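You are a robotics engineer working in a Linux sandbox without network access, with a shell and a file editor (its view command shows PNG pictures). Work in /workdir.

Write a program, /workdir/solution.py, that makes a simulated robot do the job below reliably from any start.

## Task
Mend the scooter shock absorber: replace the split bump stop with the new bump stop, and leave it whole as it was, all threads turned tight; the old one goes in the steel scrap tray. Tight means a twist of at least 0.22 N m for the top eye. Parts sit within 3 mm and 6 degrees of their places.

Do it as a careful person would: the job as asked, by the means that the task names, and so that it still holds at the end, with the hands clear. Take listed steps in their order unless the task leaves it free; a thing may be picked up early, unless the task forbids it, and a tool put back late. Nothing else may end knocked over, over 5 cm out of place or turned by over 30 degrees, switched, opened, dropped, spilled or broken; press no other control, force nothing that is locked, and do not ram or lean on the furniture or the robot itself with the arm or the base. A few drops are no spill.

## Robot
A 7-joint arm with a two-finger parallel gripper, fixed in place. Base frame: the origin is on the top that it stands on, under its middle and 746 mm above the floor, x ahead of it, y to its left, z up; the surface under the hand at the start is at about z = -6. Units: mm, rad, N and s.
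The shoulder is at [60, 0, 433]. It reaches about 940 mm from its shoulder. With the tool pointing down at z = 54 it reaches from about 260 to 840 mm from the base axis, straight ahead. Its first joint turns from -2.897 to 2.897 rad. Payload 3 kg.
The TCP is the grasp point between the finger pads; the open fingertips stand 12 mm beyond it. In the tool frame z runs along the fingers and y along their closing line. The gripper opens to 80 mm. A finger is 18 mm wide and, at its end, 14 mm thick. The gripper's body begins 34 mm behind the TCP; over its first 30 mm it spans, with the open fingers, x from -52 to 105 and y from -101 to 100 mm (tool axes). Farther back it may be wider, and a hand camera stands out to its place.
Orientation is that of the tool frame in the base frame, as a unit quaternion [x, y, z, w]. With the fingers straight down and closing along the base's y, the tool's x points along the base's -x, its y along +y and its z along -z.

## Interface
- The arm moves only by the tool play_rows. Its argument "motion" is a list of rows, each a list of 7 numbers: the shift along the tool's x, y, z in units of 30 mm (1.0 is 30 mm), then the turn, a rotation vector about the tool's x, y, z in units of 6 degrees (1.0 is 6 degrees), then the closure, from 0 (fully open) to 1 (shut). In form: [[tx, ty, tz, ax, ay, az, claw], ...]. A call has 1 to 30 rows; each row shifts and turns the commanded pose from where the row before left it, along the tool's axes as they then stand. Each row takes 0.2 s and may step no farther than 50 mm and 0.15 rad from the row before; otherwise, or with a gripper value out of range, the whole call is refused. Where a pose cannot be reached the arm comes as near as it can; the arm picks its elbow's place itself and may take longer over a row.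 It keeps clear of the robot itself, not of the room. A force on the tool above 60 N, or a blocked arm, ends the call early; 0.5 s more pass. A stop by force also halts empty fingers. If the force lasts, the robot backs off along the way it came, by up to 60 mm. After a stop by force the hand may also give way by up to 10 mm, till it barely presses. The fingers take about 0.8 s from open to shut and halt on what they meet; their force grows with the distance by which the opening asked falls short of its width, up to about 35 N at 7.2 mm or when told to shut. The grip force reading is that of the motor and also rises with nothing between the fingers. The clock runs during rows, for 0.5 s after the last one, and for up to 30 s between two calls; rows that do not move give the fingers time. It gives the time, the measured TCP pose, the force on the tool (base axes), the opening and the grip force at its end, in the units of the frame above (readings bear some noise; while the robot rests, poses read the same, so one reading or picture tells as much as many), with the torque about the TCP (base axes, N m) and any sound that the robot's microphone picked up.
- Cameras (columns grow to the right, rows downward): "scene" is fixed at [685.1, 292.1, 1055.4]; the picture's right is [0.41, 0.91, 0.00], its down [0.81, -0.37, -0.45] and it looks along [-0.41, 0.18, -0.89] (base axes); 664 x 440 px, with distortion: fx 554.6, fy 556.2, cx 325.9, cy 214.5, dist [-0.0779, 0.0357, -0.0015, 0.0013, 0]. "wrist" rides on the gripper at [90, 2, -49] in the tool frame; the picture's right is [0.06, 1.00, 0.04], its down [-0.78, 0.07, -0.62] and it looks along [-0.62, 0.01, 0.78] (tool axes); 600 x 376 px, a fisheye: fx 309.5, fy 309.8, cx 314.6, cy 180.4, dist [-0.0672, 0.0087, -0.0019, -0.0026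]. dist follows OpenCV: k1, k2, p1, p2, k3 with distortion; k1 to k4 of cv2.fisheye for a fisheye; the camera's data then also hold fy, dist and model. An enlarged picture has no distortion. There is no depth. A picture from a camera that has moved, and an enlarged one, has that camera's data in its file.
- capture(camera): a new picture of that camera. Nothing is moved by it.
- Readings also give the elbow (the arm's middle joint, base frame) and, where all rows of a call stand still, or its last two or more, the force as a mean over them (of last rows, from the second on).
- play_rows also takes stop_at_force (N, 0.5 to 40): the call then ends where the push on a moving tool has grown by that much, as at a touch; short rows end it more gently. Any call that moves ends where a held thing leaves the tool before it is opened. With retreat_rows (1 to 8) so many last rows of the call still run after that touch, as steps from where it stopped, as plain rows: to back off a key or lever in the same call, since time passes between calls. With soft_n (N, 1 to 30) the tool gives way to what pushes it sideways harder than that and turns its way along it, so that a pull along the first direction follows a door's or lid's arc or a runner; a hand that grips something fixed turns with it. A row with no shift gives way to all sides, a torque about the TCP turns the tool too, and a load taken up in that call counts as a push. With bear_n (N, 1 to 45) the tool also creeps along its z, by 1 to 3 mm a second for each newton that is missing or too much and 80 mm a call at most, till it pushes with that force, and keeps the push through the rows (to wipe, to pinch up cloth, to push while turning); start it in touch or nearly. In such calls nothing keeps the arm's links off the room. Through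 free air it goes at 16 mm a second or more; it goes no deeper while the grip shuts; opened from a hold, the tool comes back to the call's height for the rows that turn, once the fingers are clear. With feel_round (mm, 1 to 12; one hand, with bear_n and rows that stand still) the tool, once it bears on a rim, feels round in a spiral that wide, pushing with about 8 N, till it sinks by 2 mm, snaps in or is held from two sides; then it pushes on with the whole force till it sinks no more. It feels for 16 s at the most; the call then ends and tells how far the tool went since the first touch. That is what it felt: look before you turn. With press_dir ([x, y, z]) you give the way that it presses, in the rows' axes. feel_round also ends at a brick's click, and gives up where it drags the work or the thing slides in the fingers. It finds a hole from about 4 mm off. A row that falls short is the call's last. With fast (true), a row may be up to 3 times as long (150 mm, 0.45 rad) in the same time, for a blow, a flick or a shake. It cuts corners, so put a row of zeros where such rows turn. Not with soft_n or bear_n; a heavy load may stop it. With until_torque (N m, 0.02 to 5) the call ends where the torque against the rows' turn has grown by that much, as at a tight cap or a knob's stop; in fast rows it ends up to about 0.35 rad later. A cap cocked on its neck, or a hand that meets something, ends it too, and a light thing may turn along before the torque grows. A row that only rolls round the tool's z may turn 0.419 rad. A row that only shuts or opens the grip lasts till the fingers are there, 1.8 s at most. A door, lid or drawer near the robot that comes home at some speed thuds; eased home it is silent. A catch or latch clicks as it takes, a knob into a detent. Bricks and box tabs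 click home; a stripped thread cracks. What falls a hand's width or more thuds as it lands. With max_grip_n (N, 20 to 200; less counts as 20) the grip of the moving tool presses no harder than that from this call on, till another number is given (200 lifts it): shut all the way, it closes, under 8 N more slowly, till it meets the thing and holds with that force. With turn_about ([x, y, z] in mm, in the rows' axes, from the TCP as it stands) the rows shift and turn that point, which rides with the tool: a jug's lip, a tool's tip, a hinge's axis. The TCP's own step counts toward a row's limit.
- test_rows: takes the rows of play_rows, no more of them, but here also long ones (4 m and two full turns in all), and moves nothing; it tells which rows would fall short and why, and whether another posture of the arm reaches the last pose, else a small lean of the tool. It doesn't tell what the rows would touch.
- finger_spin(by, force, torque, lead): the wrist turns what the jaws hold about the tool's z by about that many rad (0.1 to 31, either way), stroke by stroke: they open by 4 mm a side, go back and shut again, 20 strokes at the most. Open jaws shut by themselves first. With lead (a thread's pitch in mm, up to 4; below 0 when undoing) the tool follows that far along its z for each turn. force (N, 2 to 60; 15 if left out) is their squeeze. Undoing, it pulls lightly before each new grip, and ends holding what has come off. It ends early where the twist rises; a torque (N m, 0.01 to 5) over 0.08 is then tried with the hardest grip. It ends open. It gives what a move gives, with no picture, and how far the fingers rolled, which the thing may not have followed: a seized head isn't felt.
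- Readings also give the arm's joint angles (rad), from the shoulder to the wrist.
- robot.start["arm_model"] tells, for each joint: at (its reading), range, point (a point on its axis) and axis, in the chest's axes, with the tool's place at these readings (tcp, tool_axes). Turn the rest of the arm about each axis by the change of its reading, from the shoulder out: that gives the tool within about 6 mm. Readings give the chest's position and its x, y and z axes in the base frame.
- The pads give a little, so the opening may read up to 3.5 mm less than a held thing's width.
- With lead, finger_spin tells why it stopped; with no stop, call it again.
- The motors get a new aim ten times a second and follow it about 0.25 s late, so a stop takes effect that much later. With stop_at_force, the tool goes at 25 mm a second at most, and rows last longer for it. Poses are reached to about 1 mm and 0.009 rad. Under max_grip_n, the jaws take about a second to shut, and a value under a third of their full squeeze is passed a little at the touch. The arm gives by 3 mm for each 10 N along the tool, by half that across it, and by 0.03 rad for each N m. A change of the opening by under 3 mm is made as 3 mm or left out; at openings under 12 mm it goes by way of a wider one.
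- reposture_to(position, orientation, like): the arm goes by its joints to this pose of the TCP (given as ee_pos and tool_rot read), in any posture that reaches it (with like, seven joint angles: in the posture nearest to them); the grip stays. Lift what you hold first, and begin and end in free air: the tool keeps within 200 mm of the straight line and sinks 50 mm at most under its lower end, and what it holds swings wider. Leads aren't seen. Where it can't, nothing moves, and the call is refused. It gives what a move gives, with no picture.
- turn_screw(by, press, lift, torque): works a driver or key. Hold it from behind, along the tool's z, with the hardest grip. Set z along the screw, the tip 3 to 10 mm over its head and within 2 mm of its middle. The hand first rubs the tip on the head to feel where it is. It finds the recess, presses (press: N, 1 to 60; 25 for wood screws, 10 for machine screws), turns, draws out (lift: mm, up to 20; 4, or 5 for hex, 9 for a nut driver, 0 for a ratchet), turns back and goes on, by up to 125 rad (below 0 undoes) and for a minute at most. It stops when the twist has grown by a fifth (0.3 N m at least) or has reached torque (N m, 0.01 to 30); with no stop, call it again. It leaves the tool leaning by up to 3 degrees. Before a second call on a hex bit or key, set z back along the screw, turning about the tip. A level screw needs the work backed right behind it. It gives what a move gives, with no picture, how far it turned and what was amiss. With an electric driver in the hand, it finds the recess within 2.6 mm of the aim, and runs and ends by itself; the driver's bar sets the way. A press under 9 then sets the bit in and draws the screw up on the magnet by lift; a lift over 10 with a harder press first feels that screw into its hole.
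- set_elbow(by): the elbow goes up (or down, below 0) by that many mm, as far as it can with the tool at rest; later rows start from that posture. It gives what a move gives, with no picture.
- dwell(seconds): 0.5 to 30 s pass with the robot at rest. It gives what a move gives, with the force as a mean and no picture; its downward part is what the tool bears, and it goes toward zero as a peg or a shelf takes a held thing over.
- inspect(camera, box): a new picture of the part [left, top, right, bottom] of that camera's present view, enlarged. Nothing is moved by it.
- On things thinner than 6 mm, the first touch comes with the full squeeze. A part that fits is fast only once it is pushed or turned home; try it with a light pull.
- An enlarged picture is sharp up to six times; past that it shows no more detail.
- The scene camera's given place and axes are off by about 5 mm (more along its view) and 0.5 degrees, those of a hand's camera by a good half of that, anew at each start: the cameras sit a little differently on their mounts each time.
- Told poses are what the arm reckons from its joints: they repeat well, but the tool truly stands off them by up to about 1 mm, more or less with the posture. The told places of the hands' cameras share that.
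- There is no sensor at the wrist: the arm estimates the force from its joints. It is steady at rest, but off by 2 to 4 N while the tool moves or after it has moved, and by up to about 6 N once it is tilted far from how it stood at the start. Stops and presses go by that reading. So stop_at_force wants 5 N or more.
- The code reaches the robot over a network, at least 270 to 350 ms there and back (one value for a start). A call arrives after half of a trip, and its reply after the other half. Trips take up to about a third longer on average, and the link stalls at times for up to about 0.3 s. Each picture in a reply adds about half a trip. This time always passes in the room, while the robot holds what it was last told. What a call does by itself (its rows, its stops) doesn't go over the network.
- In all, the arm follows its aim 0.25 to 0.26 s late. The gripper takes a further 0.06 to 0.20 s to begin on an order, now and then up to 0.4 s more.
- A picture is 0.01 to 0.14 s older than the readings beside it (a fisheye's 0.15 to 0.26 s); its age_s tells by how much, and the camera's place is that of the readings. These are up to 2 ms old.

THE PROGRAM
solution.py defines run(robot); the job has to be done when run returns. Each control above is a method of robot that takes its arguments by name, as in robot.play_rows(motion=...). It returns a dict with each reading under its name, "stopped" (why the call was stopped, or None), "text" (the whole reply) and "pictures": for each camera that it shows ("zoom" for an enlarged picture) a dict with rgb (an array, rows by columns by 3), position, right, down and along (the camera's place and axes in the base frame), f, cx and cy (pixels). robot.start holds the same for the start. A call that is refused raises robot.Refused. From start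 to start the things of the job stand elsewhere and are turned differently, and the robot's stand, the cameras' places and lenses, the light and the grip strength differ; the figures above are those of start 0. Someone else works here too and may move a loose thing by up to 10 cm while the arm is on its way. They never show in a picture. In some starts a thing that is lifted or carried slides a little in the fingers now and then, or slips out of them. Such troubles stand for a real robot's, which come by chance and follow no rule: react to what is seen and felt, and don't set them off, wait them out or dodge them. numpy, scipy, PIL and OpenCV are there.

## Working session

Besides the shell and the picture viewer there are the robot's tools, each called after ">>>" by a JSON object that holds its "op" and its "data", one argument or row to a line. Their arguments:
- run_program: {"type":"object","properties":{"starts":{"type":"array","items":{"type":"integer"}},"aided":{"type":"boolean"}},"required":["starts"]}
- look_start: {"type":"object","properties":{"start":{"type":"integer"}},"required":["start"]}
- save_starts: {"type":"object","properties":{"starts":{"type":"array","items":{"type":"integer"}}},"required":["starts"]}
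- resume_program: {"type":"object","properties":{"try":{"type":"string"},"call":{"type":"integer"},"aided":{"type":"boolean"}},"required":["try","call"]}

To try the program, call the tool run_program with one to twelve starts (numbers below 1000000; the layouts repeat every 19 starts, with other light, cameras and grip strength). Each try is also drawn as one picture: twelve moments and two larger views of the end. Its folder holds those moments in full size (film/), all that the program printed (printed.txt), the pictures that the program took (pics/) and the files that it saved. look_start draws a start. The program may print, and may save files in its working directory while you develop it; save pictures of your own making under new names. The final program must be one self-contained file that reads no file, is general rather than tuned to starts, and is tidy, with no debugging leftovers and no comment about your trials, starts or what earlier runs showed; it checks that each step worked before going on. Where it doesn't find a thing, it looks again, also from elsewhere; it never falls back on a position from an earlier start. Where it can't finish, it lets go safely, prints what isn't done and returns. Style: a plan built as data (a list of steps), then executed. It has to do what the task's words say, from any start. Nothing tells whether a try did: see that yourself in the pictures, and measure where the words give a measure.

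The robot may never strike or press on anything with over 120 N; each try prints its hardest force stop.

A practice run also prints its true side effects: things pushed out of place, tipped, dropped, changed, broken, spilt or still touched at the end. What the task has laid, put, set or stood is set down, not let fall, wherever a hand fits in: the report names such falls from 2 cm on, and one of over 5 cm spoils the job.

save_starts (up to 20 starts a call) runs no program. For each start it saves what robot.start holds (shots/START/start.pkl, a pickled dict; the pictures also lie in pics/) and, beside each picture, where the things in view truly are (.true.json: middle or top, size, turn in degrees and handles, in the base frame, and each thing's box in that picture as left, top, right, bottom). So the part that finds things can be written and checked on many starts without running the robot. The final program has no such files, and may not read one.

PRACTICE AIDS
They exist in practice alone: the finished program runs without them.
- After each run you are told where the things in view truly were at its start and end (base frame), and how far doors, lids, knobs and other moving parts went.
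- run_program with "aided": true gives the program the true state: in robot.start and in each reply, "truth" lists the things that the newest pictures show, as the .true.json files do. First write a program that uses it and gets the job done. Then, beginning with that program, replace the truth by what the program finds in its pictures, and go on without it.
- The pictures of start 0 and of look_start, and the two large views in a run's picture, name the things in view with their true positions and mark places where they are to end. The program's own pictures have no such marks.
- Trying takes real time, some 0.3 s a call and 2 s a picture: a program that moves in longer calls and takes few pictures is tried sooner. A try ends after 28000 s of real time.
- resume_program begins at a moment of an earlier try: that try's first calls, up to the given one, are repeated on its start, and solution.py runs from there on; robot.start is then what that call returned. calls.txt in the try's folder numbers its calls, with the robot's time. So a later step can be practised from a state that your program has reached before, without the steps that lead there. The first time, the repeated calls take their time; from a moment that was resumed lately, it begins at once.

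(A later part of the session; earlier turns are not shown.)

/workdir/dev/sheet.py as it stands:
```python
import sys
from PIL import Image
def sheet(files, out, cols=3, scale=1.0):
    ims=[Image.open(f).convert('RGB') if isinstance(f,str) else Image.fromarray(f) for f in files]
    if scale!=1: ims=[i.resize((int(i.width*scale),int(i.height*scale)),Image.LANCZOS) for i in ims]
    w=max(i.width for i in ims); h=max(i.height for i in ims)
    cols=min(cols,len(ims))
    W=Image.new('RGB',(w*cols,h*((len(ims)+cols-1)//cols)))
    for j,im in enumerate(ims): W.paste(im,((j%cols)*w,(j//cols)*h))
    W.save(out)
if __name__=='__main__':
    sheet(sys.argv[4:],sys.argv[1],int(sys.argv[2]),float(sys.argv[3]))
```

View /workdir/dev/a.png

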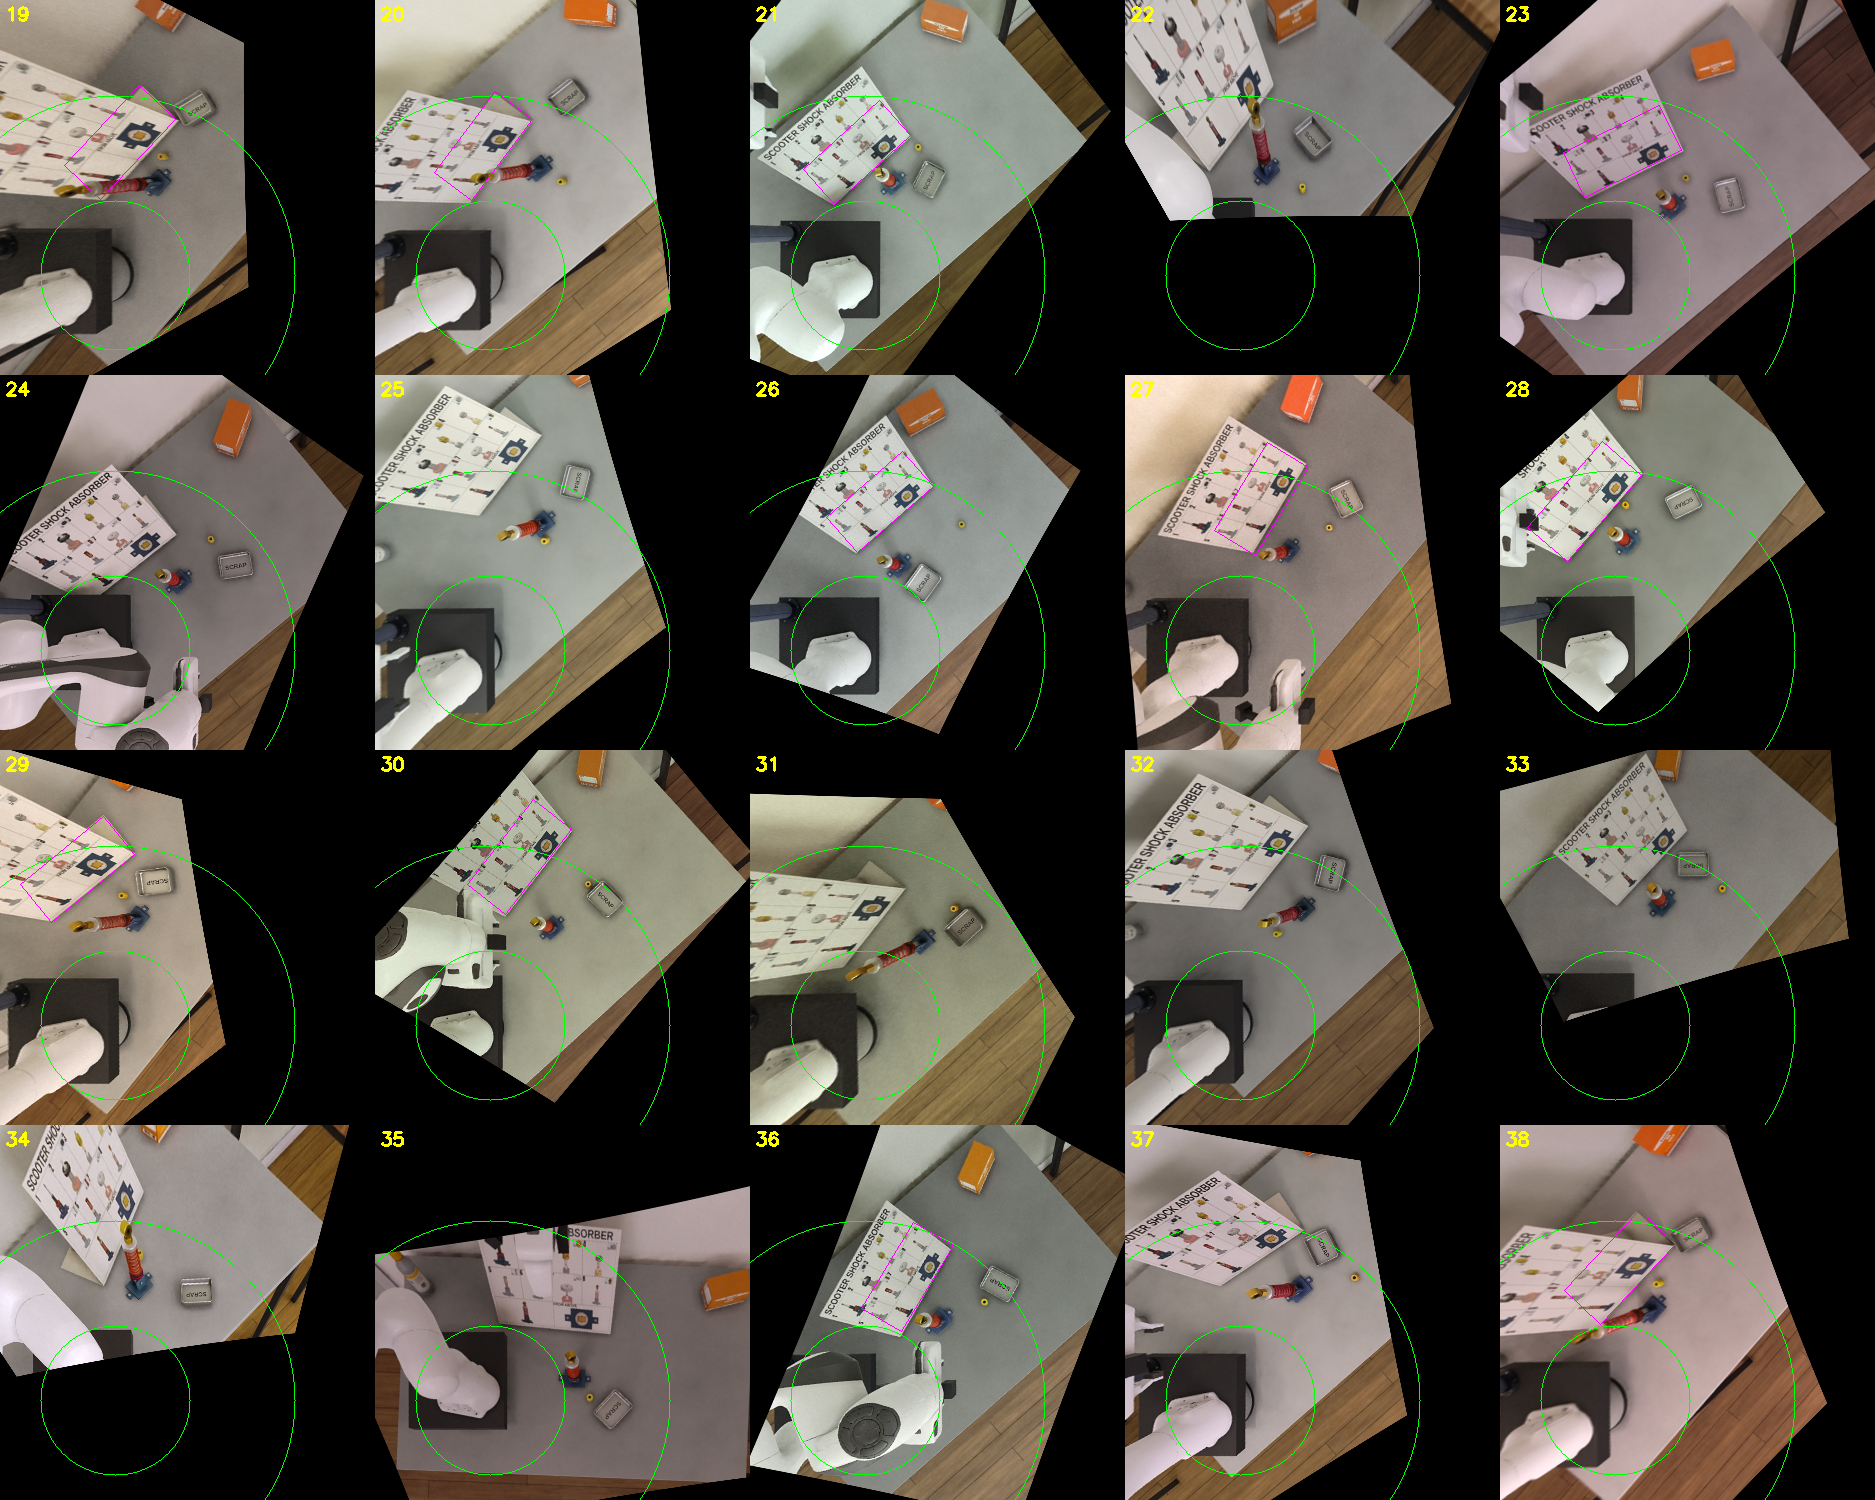

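```bash
cd /workdir && ls -la . src dev runs && cat src/arm.py
```

```text
.:
total 60
drwxr-xr-x  8 agent agent  4096 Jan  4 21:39 .
drwxr-xr-x 22 root  root   4096 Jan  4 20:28 ..
drwxr-xr-x  2 agent agent  4096 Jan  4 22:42 dev
drwxr-xr-x  2 agent agent  4096 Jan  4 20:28 pics
drwxr-xr-x 18 agent agent  4096 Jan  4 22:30 runs
drwxr-xr-x 41 agent agent  4096 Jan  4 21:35 shots
-rw-r--r--  1 agent agent 21629 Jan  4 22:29 solution.py
drwxr-xr-x  2 agent agent  4096 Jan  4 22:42 src
drwxr-xr-x  3 agent agent  4096 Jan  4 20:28 start0

dev:
total 11748
drwxr-xr-x 2 agent agent    4096 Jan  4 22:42 .
drwxr-xr-x 8 agent agent    4096 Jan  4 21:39 ..
-rw-r--r-- 1 agent agent 2772399 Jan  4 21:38 a.png
-rw-r--r-- 1 agent agent 1740748 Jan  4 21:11 b.png
-rw-r--r-- 1 agent agent    4801 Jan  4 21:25 base.py
-rw-r--r-- 1 agent agent    1163 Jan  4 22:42 data.py
-rwxr-xr-x 1 agent agent     284 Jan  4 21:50 lg.sh
-rw-r--r-- 1 agent agent    2365 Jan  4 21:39 logger.py
-rw-r--r-- 1 agent agent   11601 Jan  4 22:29 proto.py
-rw-r--r-- 1 agent agent     607 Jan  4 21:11 sheet.py
-rw-r--r-- 1 agent agent 2383658 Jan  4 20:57 sheet0.png
-rw-r--r-- 1 agent agent 2353406 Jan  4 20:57 sheet1.png
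-rw-r--r-- 1 agent agent 2321105 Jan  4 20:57 sheet2.png
-rw-r--r-- 1 agent agent  398429 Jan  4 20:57 sheet3.png
-rw-r--r-- 1 agent agent     363 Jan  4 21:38 shots.py
-rw-r--r-- 1 agent agent     942 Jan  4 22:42 t1.py

runs:
total 72
drwxr-xr-x 18 agent agent 4096 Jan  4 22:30 .
drwxr-xr-x  8 agent agent 4096 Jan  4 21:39 ..
drwxr-xr-x  4 agent agent 4096 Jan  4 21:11 002_start0
drwxr-xr-x  4 agent agent 4096 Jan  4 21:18 003_start0
drwxr-xr-x  4 agent agent 4096 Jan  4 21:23 004_start0
drwxr-xr-x  4 agent agent 4096 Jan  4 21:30 005_start0
drwxr-xr-x  4 agent agent 4096 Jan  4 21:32 006_start8
drwxr-xr-x  4 agent agent 4096 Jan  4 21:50 008_start0
drwxr-xr-x  4 agent agent 4096 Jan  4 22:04 009_start0
drwxr-xr-x  4 agent agent 4096 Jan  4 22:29 010_start0
drwxr-xr-x  4 agent agent 4096 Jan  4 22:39 011_start1
drwxr-xr-x  4 agent agent 4096 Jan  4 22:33 011_start14
drwxr-xr-x  4 agent agent 4096 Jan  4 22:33 011_start16
drwxr-xr-x  4 agent agent 4096 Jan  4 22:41 011_start2
drwxr-xr-x  4 agent agent 4096 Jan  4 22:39 011_start26
drwxr-xr-x  4 agent agent 4096 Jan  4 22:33 011_start6
drwxr-xr-x  4 agent agent 4096 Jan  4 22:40 011_start8
drwxr-xr-x  4 agent agent 4096 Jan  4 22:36 011_start9

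src:
total 32
drwxr-xr-x 2 agent agent  4096 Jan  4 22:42 .
drwxr-xr-x 8 agent agent  4096 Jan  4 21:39 ..
-rw-r--r-- 1 agent agent  7663 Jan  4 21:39 arm.py
-rw-r--r-- 1 agent agent 12631 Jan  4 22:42 vision.py
import numpy as np
import cv2
from scipy import ndimage
from scipy.spatial.transform import Rotation

UP = np.array([0.0, 0.0, 1.0])
FINGERTIP = 12.0
PALM = 37.4
FULL_OPENING = 80.0
TRAVEL_Z = 320.0


class Failed(Exception):
    """A step could not be done."""


class Slipped(Exception):
    """The held part has left the fingers."""


def unit(v):
    return v / (np.linalg.norm(v, axis=-1, keepdims=True) + 1e-12)


def turn(rotvec):
    return Rotation.from_rotvec(rotvec).as_matrix()


def rotvec(matrix):
    return Rotation.from_matrix(matrix).as_rotvec()


def wrap(angle, middle=0.0, period=2 * np.pi):
    return (angle - middle + period / 2) % period - period / 2 + middle


def heading(angle):
    return np.stack([np.cos(angle), np.sin(angle), np.zeros_like(angle)], axis=-1)


def at_height(point, z):
    return np.array([point[0], point[1], z], float)


def hand_rot(yaw, lean=0.0):
    """Fingers down with the camera on the side `yaw`; a lean lifts the camera over them."""
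    return turn(UP * yaw) @ np.diag([1.0, -1.0, -1.0]) @ turn([0.0, lean, 0.0])


def hand_yaw(rot):
    return np.arctan2(rot[0, 1], -rot[1, 1])


class Arm:
    """Moves the hand to poses in the base frame and keeps track of the commanded pose."""

    MID_TWIST = 0.785

    def __init__(self, robot):
        self.robot = robot
        self.reading = robot.start
        self.aim_pos, self.aim_rot = self.pos, self.rot
        self.opening = FULL_OPENING
        self.holding = False
        model = robot.start["arm_model"]
        chest = np.array(robot.start["chest position"])
        self.joints_at = np.array(model["at"])
        self.limits = np.array(model["range"])
        self.points = np.array(model["point"]) + chest
        self.axes = unit(np.array(model["axis"]))
        self.tcp_at = np.array(model["tcp"]) + chest
        self.rot_at = np.array(model["tool_axes"]).T
        self.shoulder = self.points[0]

    @property
    def pos(self):
        return np.array(self.reading["ee_pos"], float)

    @property
    def rot(self):
        return Rotation.from_quat(self.reading["tool_rot"]).as_matrix()

    @property
    def force(self):
        return np.array(self.reading["contact_force"], float)

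    @property
    def width(self):
        return self.reading["width"]

    def rest_yaw(self, point):
        """The yaw at which the camera is on the robot's side of the hand."""
        return np.arctan2(point[1] - self.shoulder[1], point[0] - self.shoulder[0]) + np.pi

    def twist(self, point, rot):
        """How far the wrist is turned from its rest, within the range of the last joint."""
        return wrap(hand_yaw(rot) - self.rest_yaw(point), self.MID_TWIST)

    def radius(self, point):
        return np.linalg.norm((point - self.shoulder)[..., :2], axis=-1)

    def chain(self, joints):
        """Joint points, joint axes and the tool's pose at these joint angles."""
        rot, shift, points, axes = np.eye(3), np.zeros(3), [], []
        steps = turn(self.axes * (joints - self.joints_at)[:, None])
        for point, axis, step in zip(self.points, self.axes, steps):
            points.append(rot @ point + shift)
            axes.append(rot @ axis)
            rot = rot @ step
            shift = points[-1] - rot @ point
        return np.array(points), np.array(axes), rot @ self.tcp_at + shift, rot @ self.rot_at

    def posture(self, pos, rot):
        """Joint angles that reach a pose with the elbow up, or None."""
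        joints = np.array([self.rest_yaw(pos) - np.pi, 0.3, 0.0, 2.1, 0.0, 0.8, -self.twist(pos, rot)])
        ease = np.array([1.0, 1.0, 0.1, 1.0, 1.0, 1.0, 1.0])
        for _ in range(40):
            points, axes, tcp, tool = self.chain(joints)
            error = np.r_[(pos - tcp) / 300.0, rotvec(rot @ tool.T)]
            if np.abs(error).max() < 0.003:
                return joints
            jac = np.vstack([np.cross(axes, tcp - points).T / 300.0, axes.T]) * ease
            step = ease * (jac.T @ np.linalg.solve(jac @ jac.T + 0.003 * np.eye(6), error))
            joints = joints + step * min(1.0, 0.5 / np.abs(step).max())
            joints = np.clip(joints, self.limits[:, 0] + 0.08, self.limits[:, 1] - 0.08)
            joints[3] = max(joints[3], 0.75)
        return None

    def play(self, steps, **options):
        """Plays steps of (shift, turn) in tool axes; returns why they were stopped, or None."""
        claw = 1.0 - self.opening / FULL_OPENING
        for first in range(0, len(steps), 30):
            batch = steps[first:first + 30]
            rows = [[*map(float, shift / 30.0), *map(float, spin / np.radians(6.0)), float(claw)]
                    for shift, spin in batch]
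            self.reading = self.robot.play_rows(motion=rows, **options)
            path = [(self.aim_pos, self.aim_rot)]
            for shift, spin in batch:
                pos, rot = path[-1]
                path += [(pos + rot @ shift * part, rot @ turn(spin * part)) for part in np.linspace(0.05, 1, 20)]
            stopped = self.reading["stopped"]
            if "measured one" in self.reading["text"]:
                self.aim_pos, self.aim_rot = self.pos, self.rot
            elif stopped:
                pos, rot = self.pos, self.rot
                self.aim_pos, self.aim_rot = min(path, key=lambda pose: np.hypot(
                    np.linalg.norm(pose[0] - pos), 100 * np.linalg.norm(pose[1] - rot)))
            else:
                self.aim_pos, self.aim_rot = path[-1]
            if self.holding and self.width < 6.0:
                self.holding = False
                raise Slipped()
            if stopped:
                return stopped
        return None

    def move(self, *poses, speed=40.0, spin=0.14, rest=1, **options):
        """Goes through (position, rotation) poses; long level moves swing round the shoulder."""
        steps, still = [], (np.zeros(3), np.zeros(3))
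        pos0, rot0 = self.aim_pos, self.aim_rot
        for pos1, rot1 in poses:
            swing = self.rest_yaw(pos1) - self.rest_yaw(pos0)
            yaw = self.twist(pos1, rot1) - self.twist(pos0, rot0) + swing
            tilt = rotvec(rot0.T @ turn(-UP * yaw) @ rot1)
            if np.linalg.norm((pos1 - pos0)[:2]) < 250.0:
                swing = 0.0
            start, end = pos0 - self.shoulder, turn(-UP * swing) @ (pos1 - self.shoulder)
            length = np.hypot(np.linalg.norm(end - start), swing * max(self.radius(pos0), self.radius(pos1)))
            count = int(np.ceil(max(length / speed, (abs(yaw) + np.linalg.norm(tilt)) / spin, 1)))
            pos, rot = pos0, rot0
            for part in np.arange(1, count + 1) / count:
                next_pos = self.shoulder + turn(UP * swing * part) @ (start + (end - start) * part)
                next_rot = turn(UP * yaw * part) @ rot0 @ turn(tilt * part)
                steps.append((rot.T @ (next_pos - pos), rotvec(rot.T @ next_rot)))
                pos, rot = next_pos, next_rot
            steps += [still] * rest
            pos0, rot0 = pos1, rot1
        return self.play(steps, **options)

    def shift(self, by, **options):
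        return self.move((self.aim_pos + by, self.aim_rot), **options)

    def roll(self, angle, sink=0.0, spin=0.4, **options):
        """Turns about the fingers' axis, clockwise as seen from the wrist."""
        count = max(1, int(np.ceil(abs(angle) / spin)))
        return self.play([(UP * sink / count, UP * angle / count)] * count, **options)

    def jaws(self, opening, rows=1, **options):
        self.opening = float(np.clip(opening, 0.0, FULL_OPENING))
        self.holding = False
        self.play([(np.zeros(3), np.zeros(3))] * rows, **options)
```

```bash
cd /workdir && cat src/vision.py && cat dev/data.py dev/t1.py dev/logger.py
```

```text
class View:
    """A picture with its camera; `mount` corrects the camera's place and turn in its own axes."""

    def __init__(self, picture, mount=np.zeros(6)):
        axes = np.column_stack([picture["right"], picture["down"], picture["along"]])
        self.axes = Rotation.from_matrix(axes).as_matrix()
        self.position = picture["position"] + self.axes @ mount[:3]
        self.axes = self.axes @ turn(mount[3:])
        self.focal = np.array([picture["f"], picture.get("fy", picture["f"])])
        self.centre = np.array([picture["cx"], picture["cy"]])
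        self.lens, self.dist = picture.get("model"), picture.get("dist")
        self.size = np.array(picture["rgb"].shape[1::-1])
        lab = cv2.cvtColor(np.asarray(picture["rgb"], np.float32) / 255.0, cv2.COLOR_RGB2Lab)
        self.lab = cv2.GaussianBlur(lab, (0, 0), 0.8)

    def local(self, points):
        return (points - self.position) @ self.axes

    def pixels(self, local):
        """Pixels of points given in the camera's axes."""
        flat, depth = local[..., :2], local[..., 2:]
        side = np.linalg.norm(flat, axis=-1, keepdims=True) + 1e-9
        if self.lens == "fisheye":
            angle = np.arctan2(side, depth)
            bend = np.polyval([*self.dist[::-1], 1.0], np.minimum(angle, 1.2) ** 2)
            return self.centre + self.focal * flat / side * angle * bend
        flat = flat / np.maximum(depth, 0.2 * side)
        if self.dist is not None:
            k1, k2, p1, p2, k3 = self.dist
            r2 = np.minimum((flat ** 2).sum(axis=-1, keepdims=True), 1.2)
            skew = np.array([p2, p1])
            flat = flat * (np.polyval([k3, k2, k1, 1.0], r2) + 2 * (flat @ skew)[..., None]) + r2 * skew
        return self.centre + self.focal * flat

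    def project(self, points):
        return self.pixels(self.local(points))

    def on_level(self, pixel, z):
        """The point at height z that a pixel shows."""
        slope = (pixel - self.centre) / self.focal
        for _ in range(12):
            angle = np.linalg.norm(slope) + 1e-9
            ray = np.r_[slope, angle / np.tan(angle) if self.lens == "fisheye" else 1.0]
            slope = slope + (pixel - self.pixels(ray)) / self.focal
        ray = self.axes @ unit(ray)
        return self.position + ray * (z - self.position[2]) / min(ray[2], -0.02)

    def shows(self, pixels, margin=3.0):
        inside = np.all((pixels > margin) & (pixels < self.size - 1 - margin), axis=-1)
        if self.lens == "fisheye":
            inside &= np.linalg.norm(pixels - self.centre, axis=-1) < 0.97 * self.focal[0] - margin
        return inside

    def density(self, point):
        """Pixels to the millimetre at a point."""
        across = unit(np.cross(point - self.position, self.axes[:, 1]))
        return float(np.linalg.norm(self.project(point + across) - self.project(point)))

    def read(self, image, points):
        """Values of a map of this picture at points in the room; NaN where they are out of view."""
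        pixels = self.project(points)
        col, row = np.moveaxis(np.clip(np.rint(pixels), 0, self.size - 1).astype(int), -1, 0)
        values = image[row, col].astype(float)
        values[~self.shows(pixels)] = np.nan
        return values


class Solid:
    """A convex prism or cone: its faces, and samples of the edges that a picture may show."""

    def __init__(self, radius, bottom, top, sides=48, top_radius=None, bore=None, flanks=True,
                 stretch=1.0, rot=np.eye(3), at=(0.0, 0.0, 0.0)):
        spokes = heading((np.arange(sides) + 0.5) * 2 * np.pi / sides) * [1.0, stretch, 1.0]
        low = spokes * radius + UP * bottom
        high = spokes * (top_radius or radius) + UP * top
        walls = unit(np.cross(np.roll(low, -1, axis=0) - low, high - low))
        rims = [(low, -UP, walls), (high, UP, walls)]
        if bore:
            rims += [(spokes * bore + UP * bottom, -UP, -UP), (spokes * bore + UP * top, UP, UP)]
        rounded = sides > 8
        lines = [(rim, np.roll(rim, -1, axis=0), one, other, 0.0, 1 if rounded else 40 // sides)
                 for rim, one, other in rims]
        if flanks:
            count = int(np.clip(6 * (top - bottom) / radius, 1, 16))
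            lines.append((low, high, walls, np.roll(walls, 1, axis=0), float(rounded), count))
        edges = np.concatenate([
            np.stack(np.broadcast_arrays(start + (end - start) * (i + 0.5) / count, unit(end - start),
                                         one, other, smooth), axis=1)
            for start, end, one, other, smooth, count in lines])
        self.points = edges[:, 0] @ rot.T + at
        self.tangents = edges[:, 1] @ rot.T
        self.faces = edges[:, 2:4] @ rot.T
        self.smooth = edges[:, 4, 0] > 0
        self.normals = np.vstack([walls, -UP, UP]) @ rot.T
        self.offsets = np.r_[(walls * low).sum(axis=1), -bottom, top] + self.normals @ at

    def facing(self, eye):
        front = np.einsum("nfk,nk->nf", self.faces, eye - self.points) > 0
        return np.where(self.smooth, front[:, 0] != front[:, 1], front.any(axis=1))

    def hides(self, points, eye, margin):
        """Whether the sight lines from the points to the eye pass through this solid."""
        rate = unit(eye - points) @ self.normals.T + 1e-9
        reach = (self.offsets + margin - points @ self.normals.T) / rate
        enter = np.where(rate < 0, reach, 0.0).max(axis=1)
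        return enter + 0.5 < np.where(rate > 0, reach, np.inf).min(axis=1)


def block(length, breadth, bottom, top, **place):
    return Solid(length / np.sqrt(2.0), bottom, top, sides=4, stretch=breadth / length, **place)


class Body:
    """Solids at a place, with a turn and a size."""

    def __init__(self, solids, pos, rot=np.eye(3), scale=1.0):
        self.solids, self.pos, self.rot, self.scale = solids, np.array(pos, float), rot, scale

    @property
    def axis(self):
        return self.rot[:, 2]

    def place(self, points):
        return self.pos + self.scale * np.asarray(points) @ self.rot.T

    def own(self, points):
        return (points - self.pos) @ self.rot / self.scale

    def moved(self, shift=np.zeros(3), rot=np.eye(3), about=None):
        about = self.pos if about is None else about
        return Body(self.solids, about + rot @ (self.pos - about) + shift, rot @ self.rot, self.scale)

    def hull(self):
        return self.place(np.vstack([solid.points for solid in self.solids]))

    def hides(self, points, eye, margin=1.0):
        return np.any([solid.hides(self.own(points), self.own(eye), margin) for solid in self.solids], axis=0)

    def outline(self, eye, screens=()):
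        """Edge samples and their directions, in the body's own axes, that are seen from `eye`."""
        points, tangents = [], []
        for solid in self.solids:
            seen = np.flatnonzero(solid.facing(self.own(eye)))
            for other in self.solids:
                if other is not solid:
                    seen = seen[~other.hides(solid.points[seen], self.own(eye), -0.05)]
            for screen in screens:
                seen = seen[~screen.hides(self.place(solid.points[seen]), eye)]
            points.append(solid.points[seen])
            tangents.append(solid.tangents[seen])
        return np.vstack(points), np.vstack(tangents)


def drawn(view, body, screens=()):
    """A body's visible edge samples with their pixels and their normals in the picture."""
    points, tangents = body.outline(view.position, screens)
    pixels = view.project(body.place(points))
    along = unit(view.project(body.place(points + 0.05 * tangents)) - pixels)
    return points, pixels, along[:, ::-1] * [1.0, -1.0]


def nearest_edges(view, pixels, normals, reach):
    """For each pixel, the offset of the likeliest edge along its normal and how distinct that is."""
    offsets = np.arange(-np.ceil(reach) - 2, np.ceil(reach) + 3)
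    along = normals[:, ::-1] * [1.0, -1.0]
    profile = 0.0
    for aside in (-3.0, -1.5, 0.0, 1.5, 3.0):
        grid = (pixels + along * aside)[:, None] + normals[:, None] * offsets[:, None]
        profile = profile + cv2.remap(view.lab, grid.astype(np.float32), None, cv2.INTER_LINEAR,
                                      borderMode=cv2.BORDER_REPLICATE) / 5.0
    slope = np.linalg.norm(profile[:, 2:] - profile[:, :-2], axis=2) / 2.0
    before, here, after = slope[:, :-2], slope[:, 1:-1], slope[:, 2:]
    distinct = np.where((here >= before) & (here > after), here ** 2 / (here ** 2 + 1.0), 0.0)
    best = (np.arange(len(pixels)), (distinct * np.exp(-(offsets[2:-2] / reach) ** 2)).argmax(axis=1))
    fraction = (after - before)[best] / np.maximum(2 * (2 * here - before - after)[best], 1e-6)
    return offsets[2:-2][best[1]] + np.clip(fraction, -0.5, 0.5), distinct[best]


def support(view, body, screens=(), tolerance=0.5):
    """The share of a body's edges that the picture shows where they should be."""
    _, pixels, normals = drawn(view, body, screens)
    shown = view.shows(pixels)
    if shown.sum() < max(12, 0.4 * len(shown)):
        return 0.0
    reach = max(1.5, tolerance * view.density(body.pos))
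    offset, distinct = nearest_edges(view, pixels[shown], normals[shown], reach)
    return float(np.mean((np.abs(offset) < reach) * np.clip(2 * distinct - 0.4, 0, 1)))


def snap(views, body, spread, reaches=(2.5, 1.5, 1.0, 0.6, 0.4, 0.4), frame=np.eye(3), screens=()):
    """Pulls a body's edges onto those of the pictures.

    `spread` tells how far its shift and turn (in the axes `frame`), its size and the camera's
    mount may be off. Returns the fitted body and the change of the mount.
    """
    spread = np.r_[spread, np.zeros(13 - len(spread))]
    free = np.flatnonzero(spread)
    change = np.zeros(13)

    def changed(by):
        return Body(body.solids, body.pos + frame @ by[:3], turn(frame @ by[3:6]) @ body.rot,
                    body.scale * (1 + by[6]))

    def seen(view, points, by):
        return view.pixels((view.local(changed(by).place(points)) - by[7:10]) @ turn(by[10:]))

    for reach in reaches:
        rows, wants = [np.eye(len(free))], [-change[free] / spread[free]]
        for view in views:
            points, pixels, normals = drawn(view, changed(change), screens)
            shown = view.shows(pixels)
            if not shown.any():
                continue
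            points, normals = points[shown], normals[shown]
            pixels = seen(view, points, change)
            span = max(2.0, reach * view.density(body.pos))
            offset, distinct = nearest_edges(view, pixels, normals, span)
            weight = np.sqrt(distinct / (1 + (2 * offset / span) ** 2)) / span
            slopes = [((seen(view, points, change + 0.01 * spread * np.eye(13)[i]) - pixels) * normals).sum(axis=1)
                      for i in free]
            rows.append(100 * np.column_stack(slopes) * weight[:, None])
            wants.append(offset * weight)
        change[free] += spread[free] * np.linalg.lstsq(np.vstack(rows), np.concatenate(wants), rcond=None)[0]
    return changed(change), change[7:]


def slide(view, guesses, radius, cell=0.8, screens=()):
    """Slides each guessed body's outline over the picture; returns (score, body, pixel), best first."""
    zoom = min(1.0, 1.0 / (cell * view.density(guesses[0].pos)))
    lab = cv2.resize(view.lab, None, fx=zoom, fy=zoom, interpolation=cv2.INTER_AREA)
    gx, gy = (cv2.Sobel(lab, cv2.CV_32F, *order, scale=0.125) for order in ((1, 0), (0, 1)))
    slopes = [np.linalg.norm(gx * np.cos(a) + gy * np.sin(a), axis=2) for a in np.arange(12) * np.pi / 12]
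    span = int(radius * view.density(guesses[0].pos) * zoom) + 1
    maps = []
    for i, slope in enumerate(slopes):
        edge = np.maximum(slope - 2 * slopes[i - 6] - 0.3, 0.0).astype(np.float32)
        maps.append(np.pad(cv2.GaussianBlur(edge / (edge + 1.5), (0, 0), 0.7), span))
    found = []
    for body in guesses:
        _, pixels, normals = drawn(view, body, screens)
        shown = view.shows(pixels, 1.0 / zoom)
        bins = np.rint(np.arctan2(normals[:, 1], normals[:, 0]) * 12 / np.pi).astype(int) % 12
        score = np.zeros((2 * span + 1, 2 * span + 1), np.float32)
        for (col, row), i in zip(((pixels[shown] + 0.5) * zoom).astype(int), bins[shown]):
            score += maps[i][row:row + 2 * span + 1, col:col + 2 * span + 1]
        best = np.array(np.unravel_index(score.argmax(), score.shape))[::-1]
        found.append((score.max() / max(shown.sum(), 0.7 * len(shown), 1), body,
                      view.project(body.pos) + (best - span) / zoom))
    return sorted(found, key=lambda entry: -entry[0])
import pickle, re, sys, glob, os
import numpy as np, cv2
sys.path.insert(0,'/workdir/dev')
from sheet import sheet
def lib(*names):
    g={'__name__':'lib'}
    for n in names: exec(compile(open(f'/workdir/src/{n}.py').read(),n+'.py','exec'),g)
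    return g
def rec(run,n):
    r=pickle.load(open(f'/workdir/runs/{run}/c{n:03d}.pkl','rb'))
    r['pic']['rgb']=cv2.imdecode(r['pic']['rgb'],1); r['n']=n
    r['T']={t['name']:t for t in (r['truth'] or [])}
    return r
def tagged(run,tag):
    out=[];n=None
    for l in open(f'/workdir/runs/{run}/log.txt'):
        m=re.match(r'(\d+) pic',l)
        if m: n=int(m[1])
        if l.strip()=='# zoom '+tag: out.append(rec(run,n))
    return out
def overlay(g,rgb,view,bodies,screens=(),col=(0,255,0)):
    im=np.ascontiguousarray(rgb).copy()
    for b in bodies:
        _,px,nm=g['drawn'](view,b,screens)
        for p,n in zip(px,nm):
            t=n[::-1]*[1,-1]*1.5
            if np.abs(p).max()<5000: cv2.line(im,tuple(np.rint((p-t)*16).astype(int).tolist()),tuple(np.rint((p+t)*16).astype(int).tolist()),col,1,cv2.LINE_AA,4)
    return im
RUNS=['008_start0']+[f'011_start{i}' for i in (1,2,6,8,9,14,16,26)]
from data import *
g=lib('arm','vision'); globals().update({k:v for k,v in g.items() if k[0]!='_'})
SIDE=turn([np.pi/2,0,0])
def eye(z): return [Solid(12,z,z+13.5,sides=6), Solid(15,-10,10,bore=8,rot=SIDE,at=(0,0,z+31))]
M=[block(84,70,0,8),Solid(23.5,146,155.5),Solid(25,52,60,flanks=False)]+eye(157.5)
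spring=Solid(22,60,146)
ims=[]
for run in RUNS[:1]:
    rs=tagged(run,'survey'); T={}
    for r in rs: T.update(r['T'])
    tb=T['new bump stop']['foot_top_z'][0]; s=(T['top plate']['foot_top_z'][1]-tb)/157.5
    b=Body(M,at_height(T['top eye']['centre'],tb),turn(UP*np.radians(T['top eye']['yaw'])),s)
    vs=[View(r['pic']) for r in rs]
    scr=[Body([spring],b.pos,b.rot,s)]
    b2,m=snap(vs,b,[1,1,.3,0,0,.03,.005,3,3,3,.005,.005,.005],reaches=(5,4,3,2,1.5,1,1),screens=scr)
    print(run,s,b2.pos,b2.scale,m)
    for r in rs[:3]: ims.append(overlay(g,r['pic']['rgb'],View(r['pic'],m),[b2],scr))
sheet(ims,'/workdir/dev/a.png',3,1.1)


import pickle as _pickle


class Logged:
    """dev only: wraps the robot, logs calls and keeps pictures with the poses."""
    SKIP = ('time', 'ee_pos', 'tool_rot', 'contact_force', 'ft_torque', 'width', 'grip_force', 'joint angles',
            'elbow', 'chest', 'joints allow', 'taken', 'mean force', 'stops so far')

    def __init__(self, robot):
        self._r = robot; self.start = robot.start; self.Refused = robot.Refused
        self.n = 0; self.last = robot.start; self.log = open('log.txt', 'w')
        self.truth = {t['name']: t for t in robot.start.get('truth', [])}

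    def note(self, *a):
        print('   #', *a, file=self.log, flush=True)

    def __getattr__(self, name):
        def call(**kw):
            r = getattr(self._r, name)(**kw)
            self.n += 1
            extra = ' | '.join(l for l in r['text'].split('\n') if not l.startswith(self.SKIP))
            extra = extra.replace("the force on the tool changed by as much as was asked; the commanded pose now lies on the row's line, as far along as the tool got", 'touch')
            ks = ' '.join(f'{k}={v}' if k != 'motion' else f'[{len(v)}]' for k, v in kw.items())
            if 'ee_pos' in r:
                self.last = r
                R = Rotation.from_quat(r['tool_rot']).as_matrix()
                print(f"{self.n} {'' if name == 'play_rows' else name}{ks} t={r['time']:.0f} p={r['ee_pos']} y={np.degrees(hand_yaw(R)):.1f} tl={np.degrees(np.arccos(min(1,-R[2,2]))):.1f} F={r['contact_force']} Tz={r['ft_torque'][2]} w={r['width']} g={r['grip_force']:.0f} {extra}".replace(', ', ','), file=self.log, flush=True)
            elif name not in ('capture', 'inspect'):
                print(self.n, name, ks, extra, file=self.log, flush=True)
            if r.get('pictures'):
                self.truth.update({t['name']: t for t in r.get('truth', [])})
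                for cam, pic in r['pictures'].items():
                    pic = dict(pic, rgb=cv2.imencode('.png', pic['rgb'])[1])
                    print(self.n, 'pic', kw.get('camera'), cam, file=self.log, flush=True)
                    _pickle.dump(dict(pic=pic, camera=kw.get('camera'), kind=cam, truth=r.get('truth'), pos=self.last['ee_pos'], quat=self.last['tool_rot'], width=self.last['width'], q=self.last['joint angles']), open(f'c{self.n:03d}.pkl', 'wb'))
            return r
        return call
```

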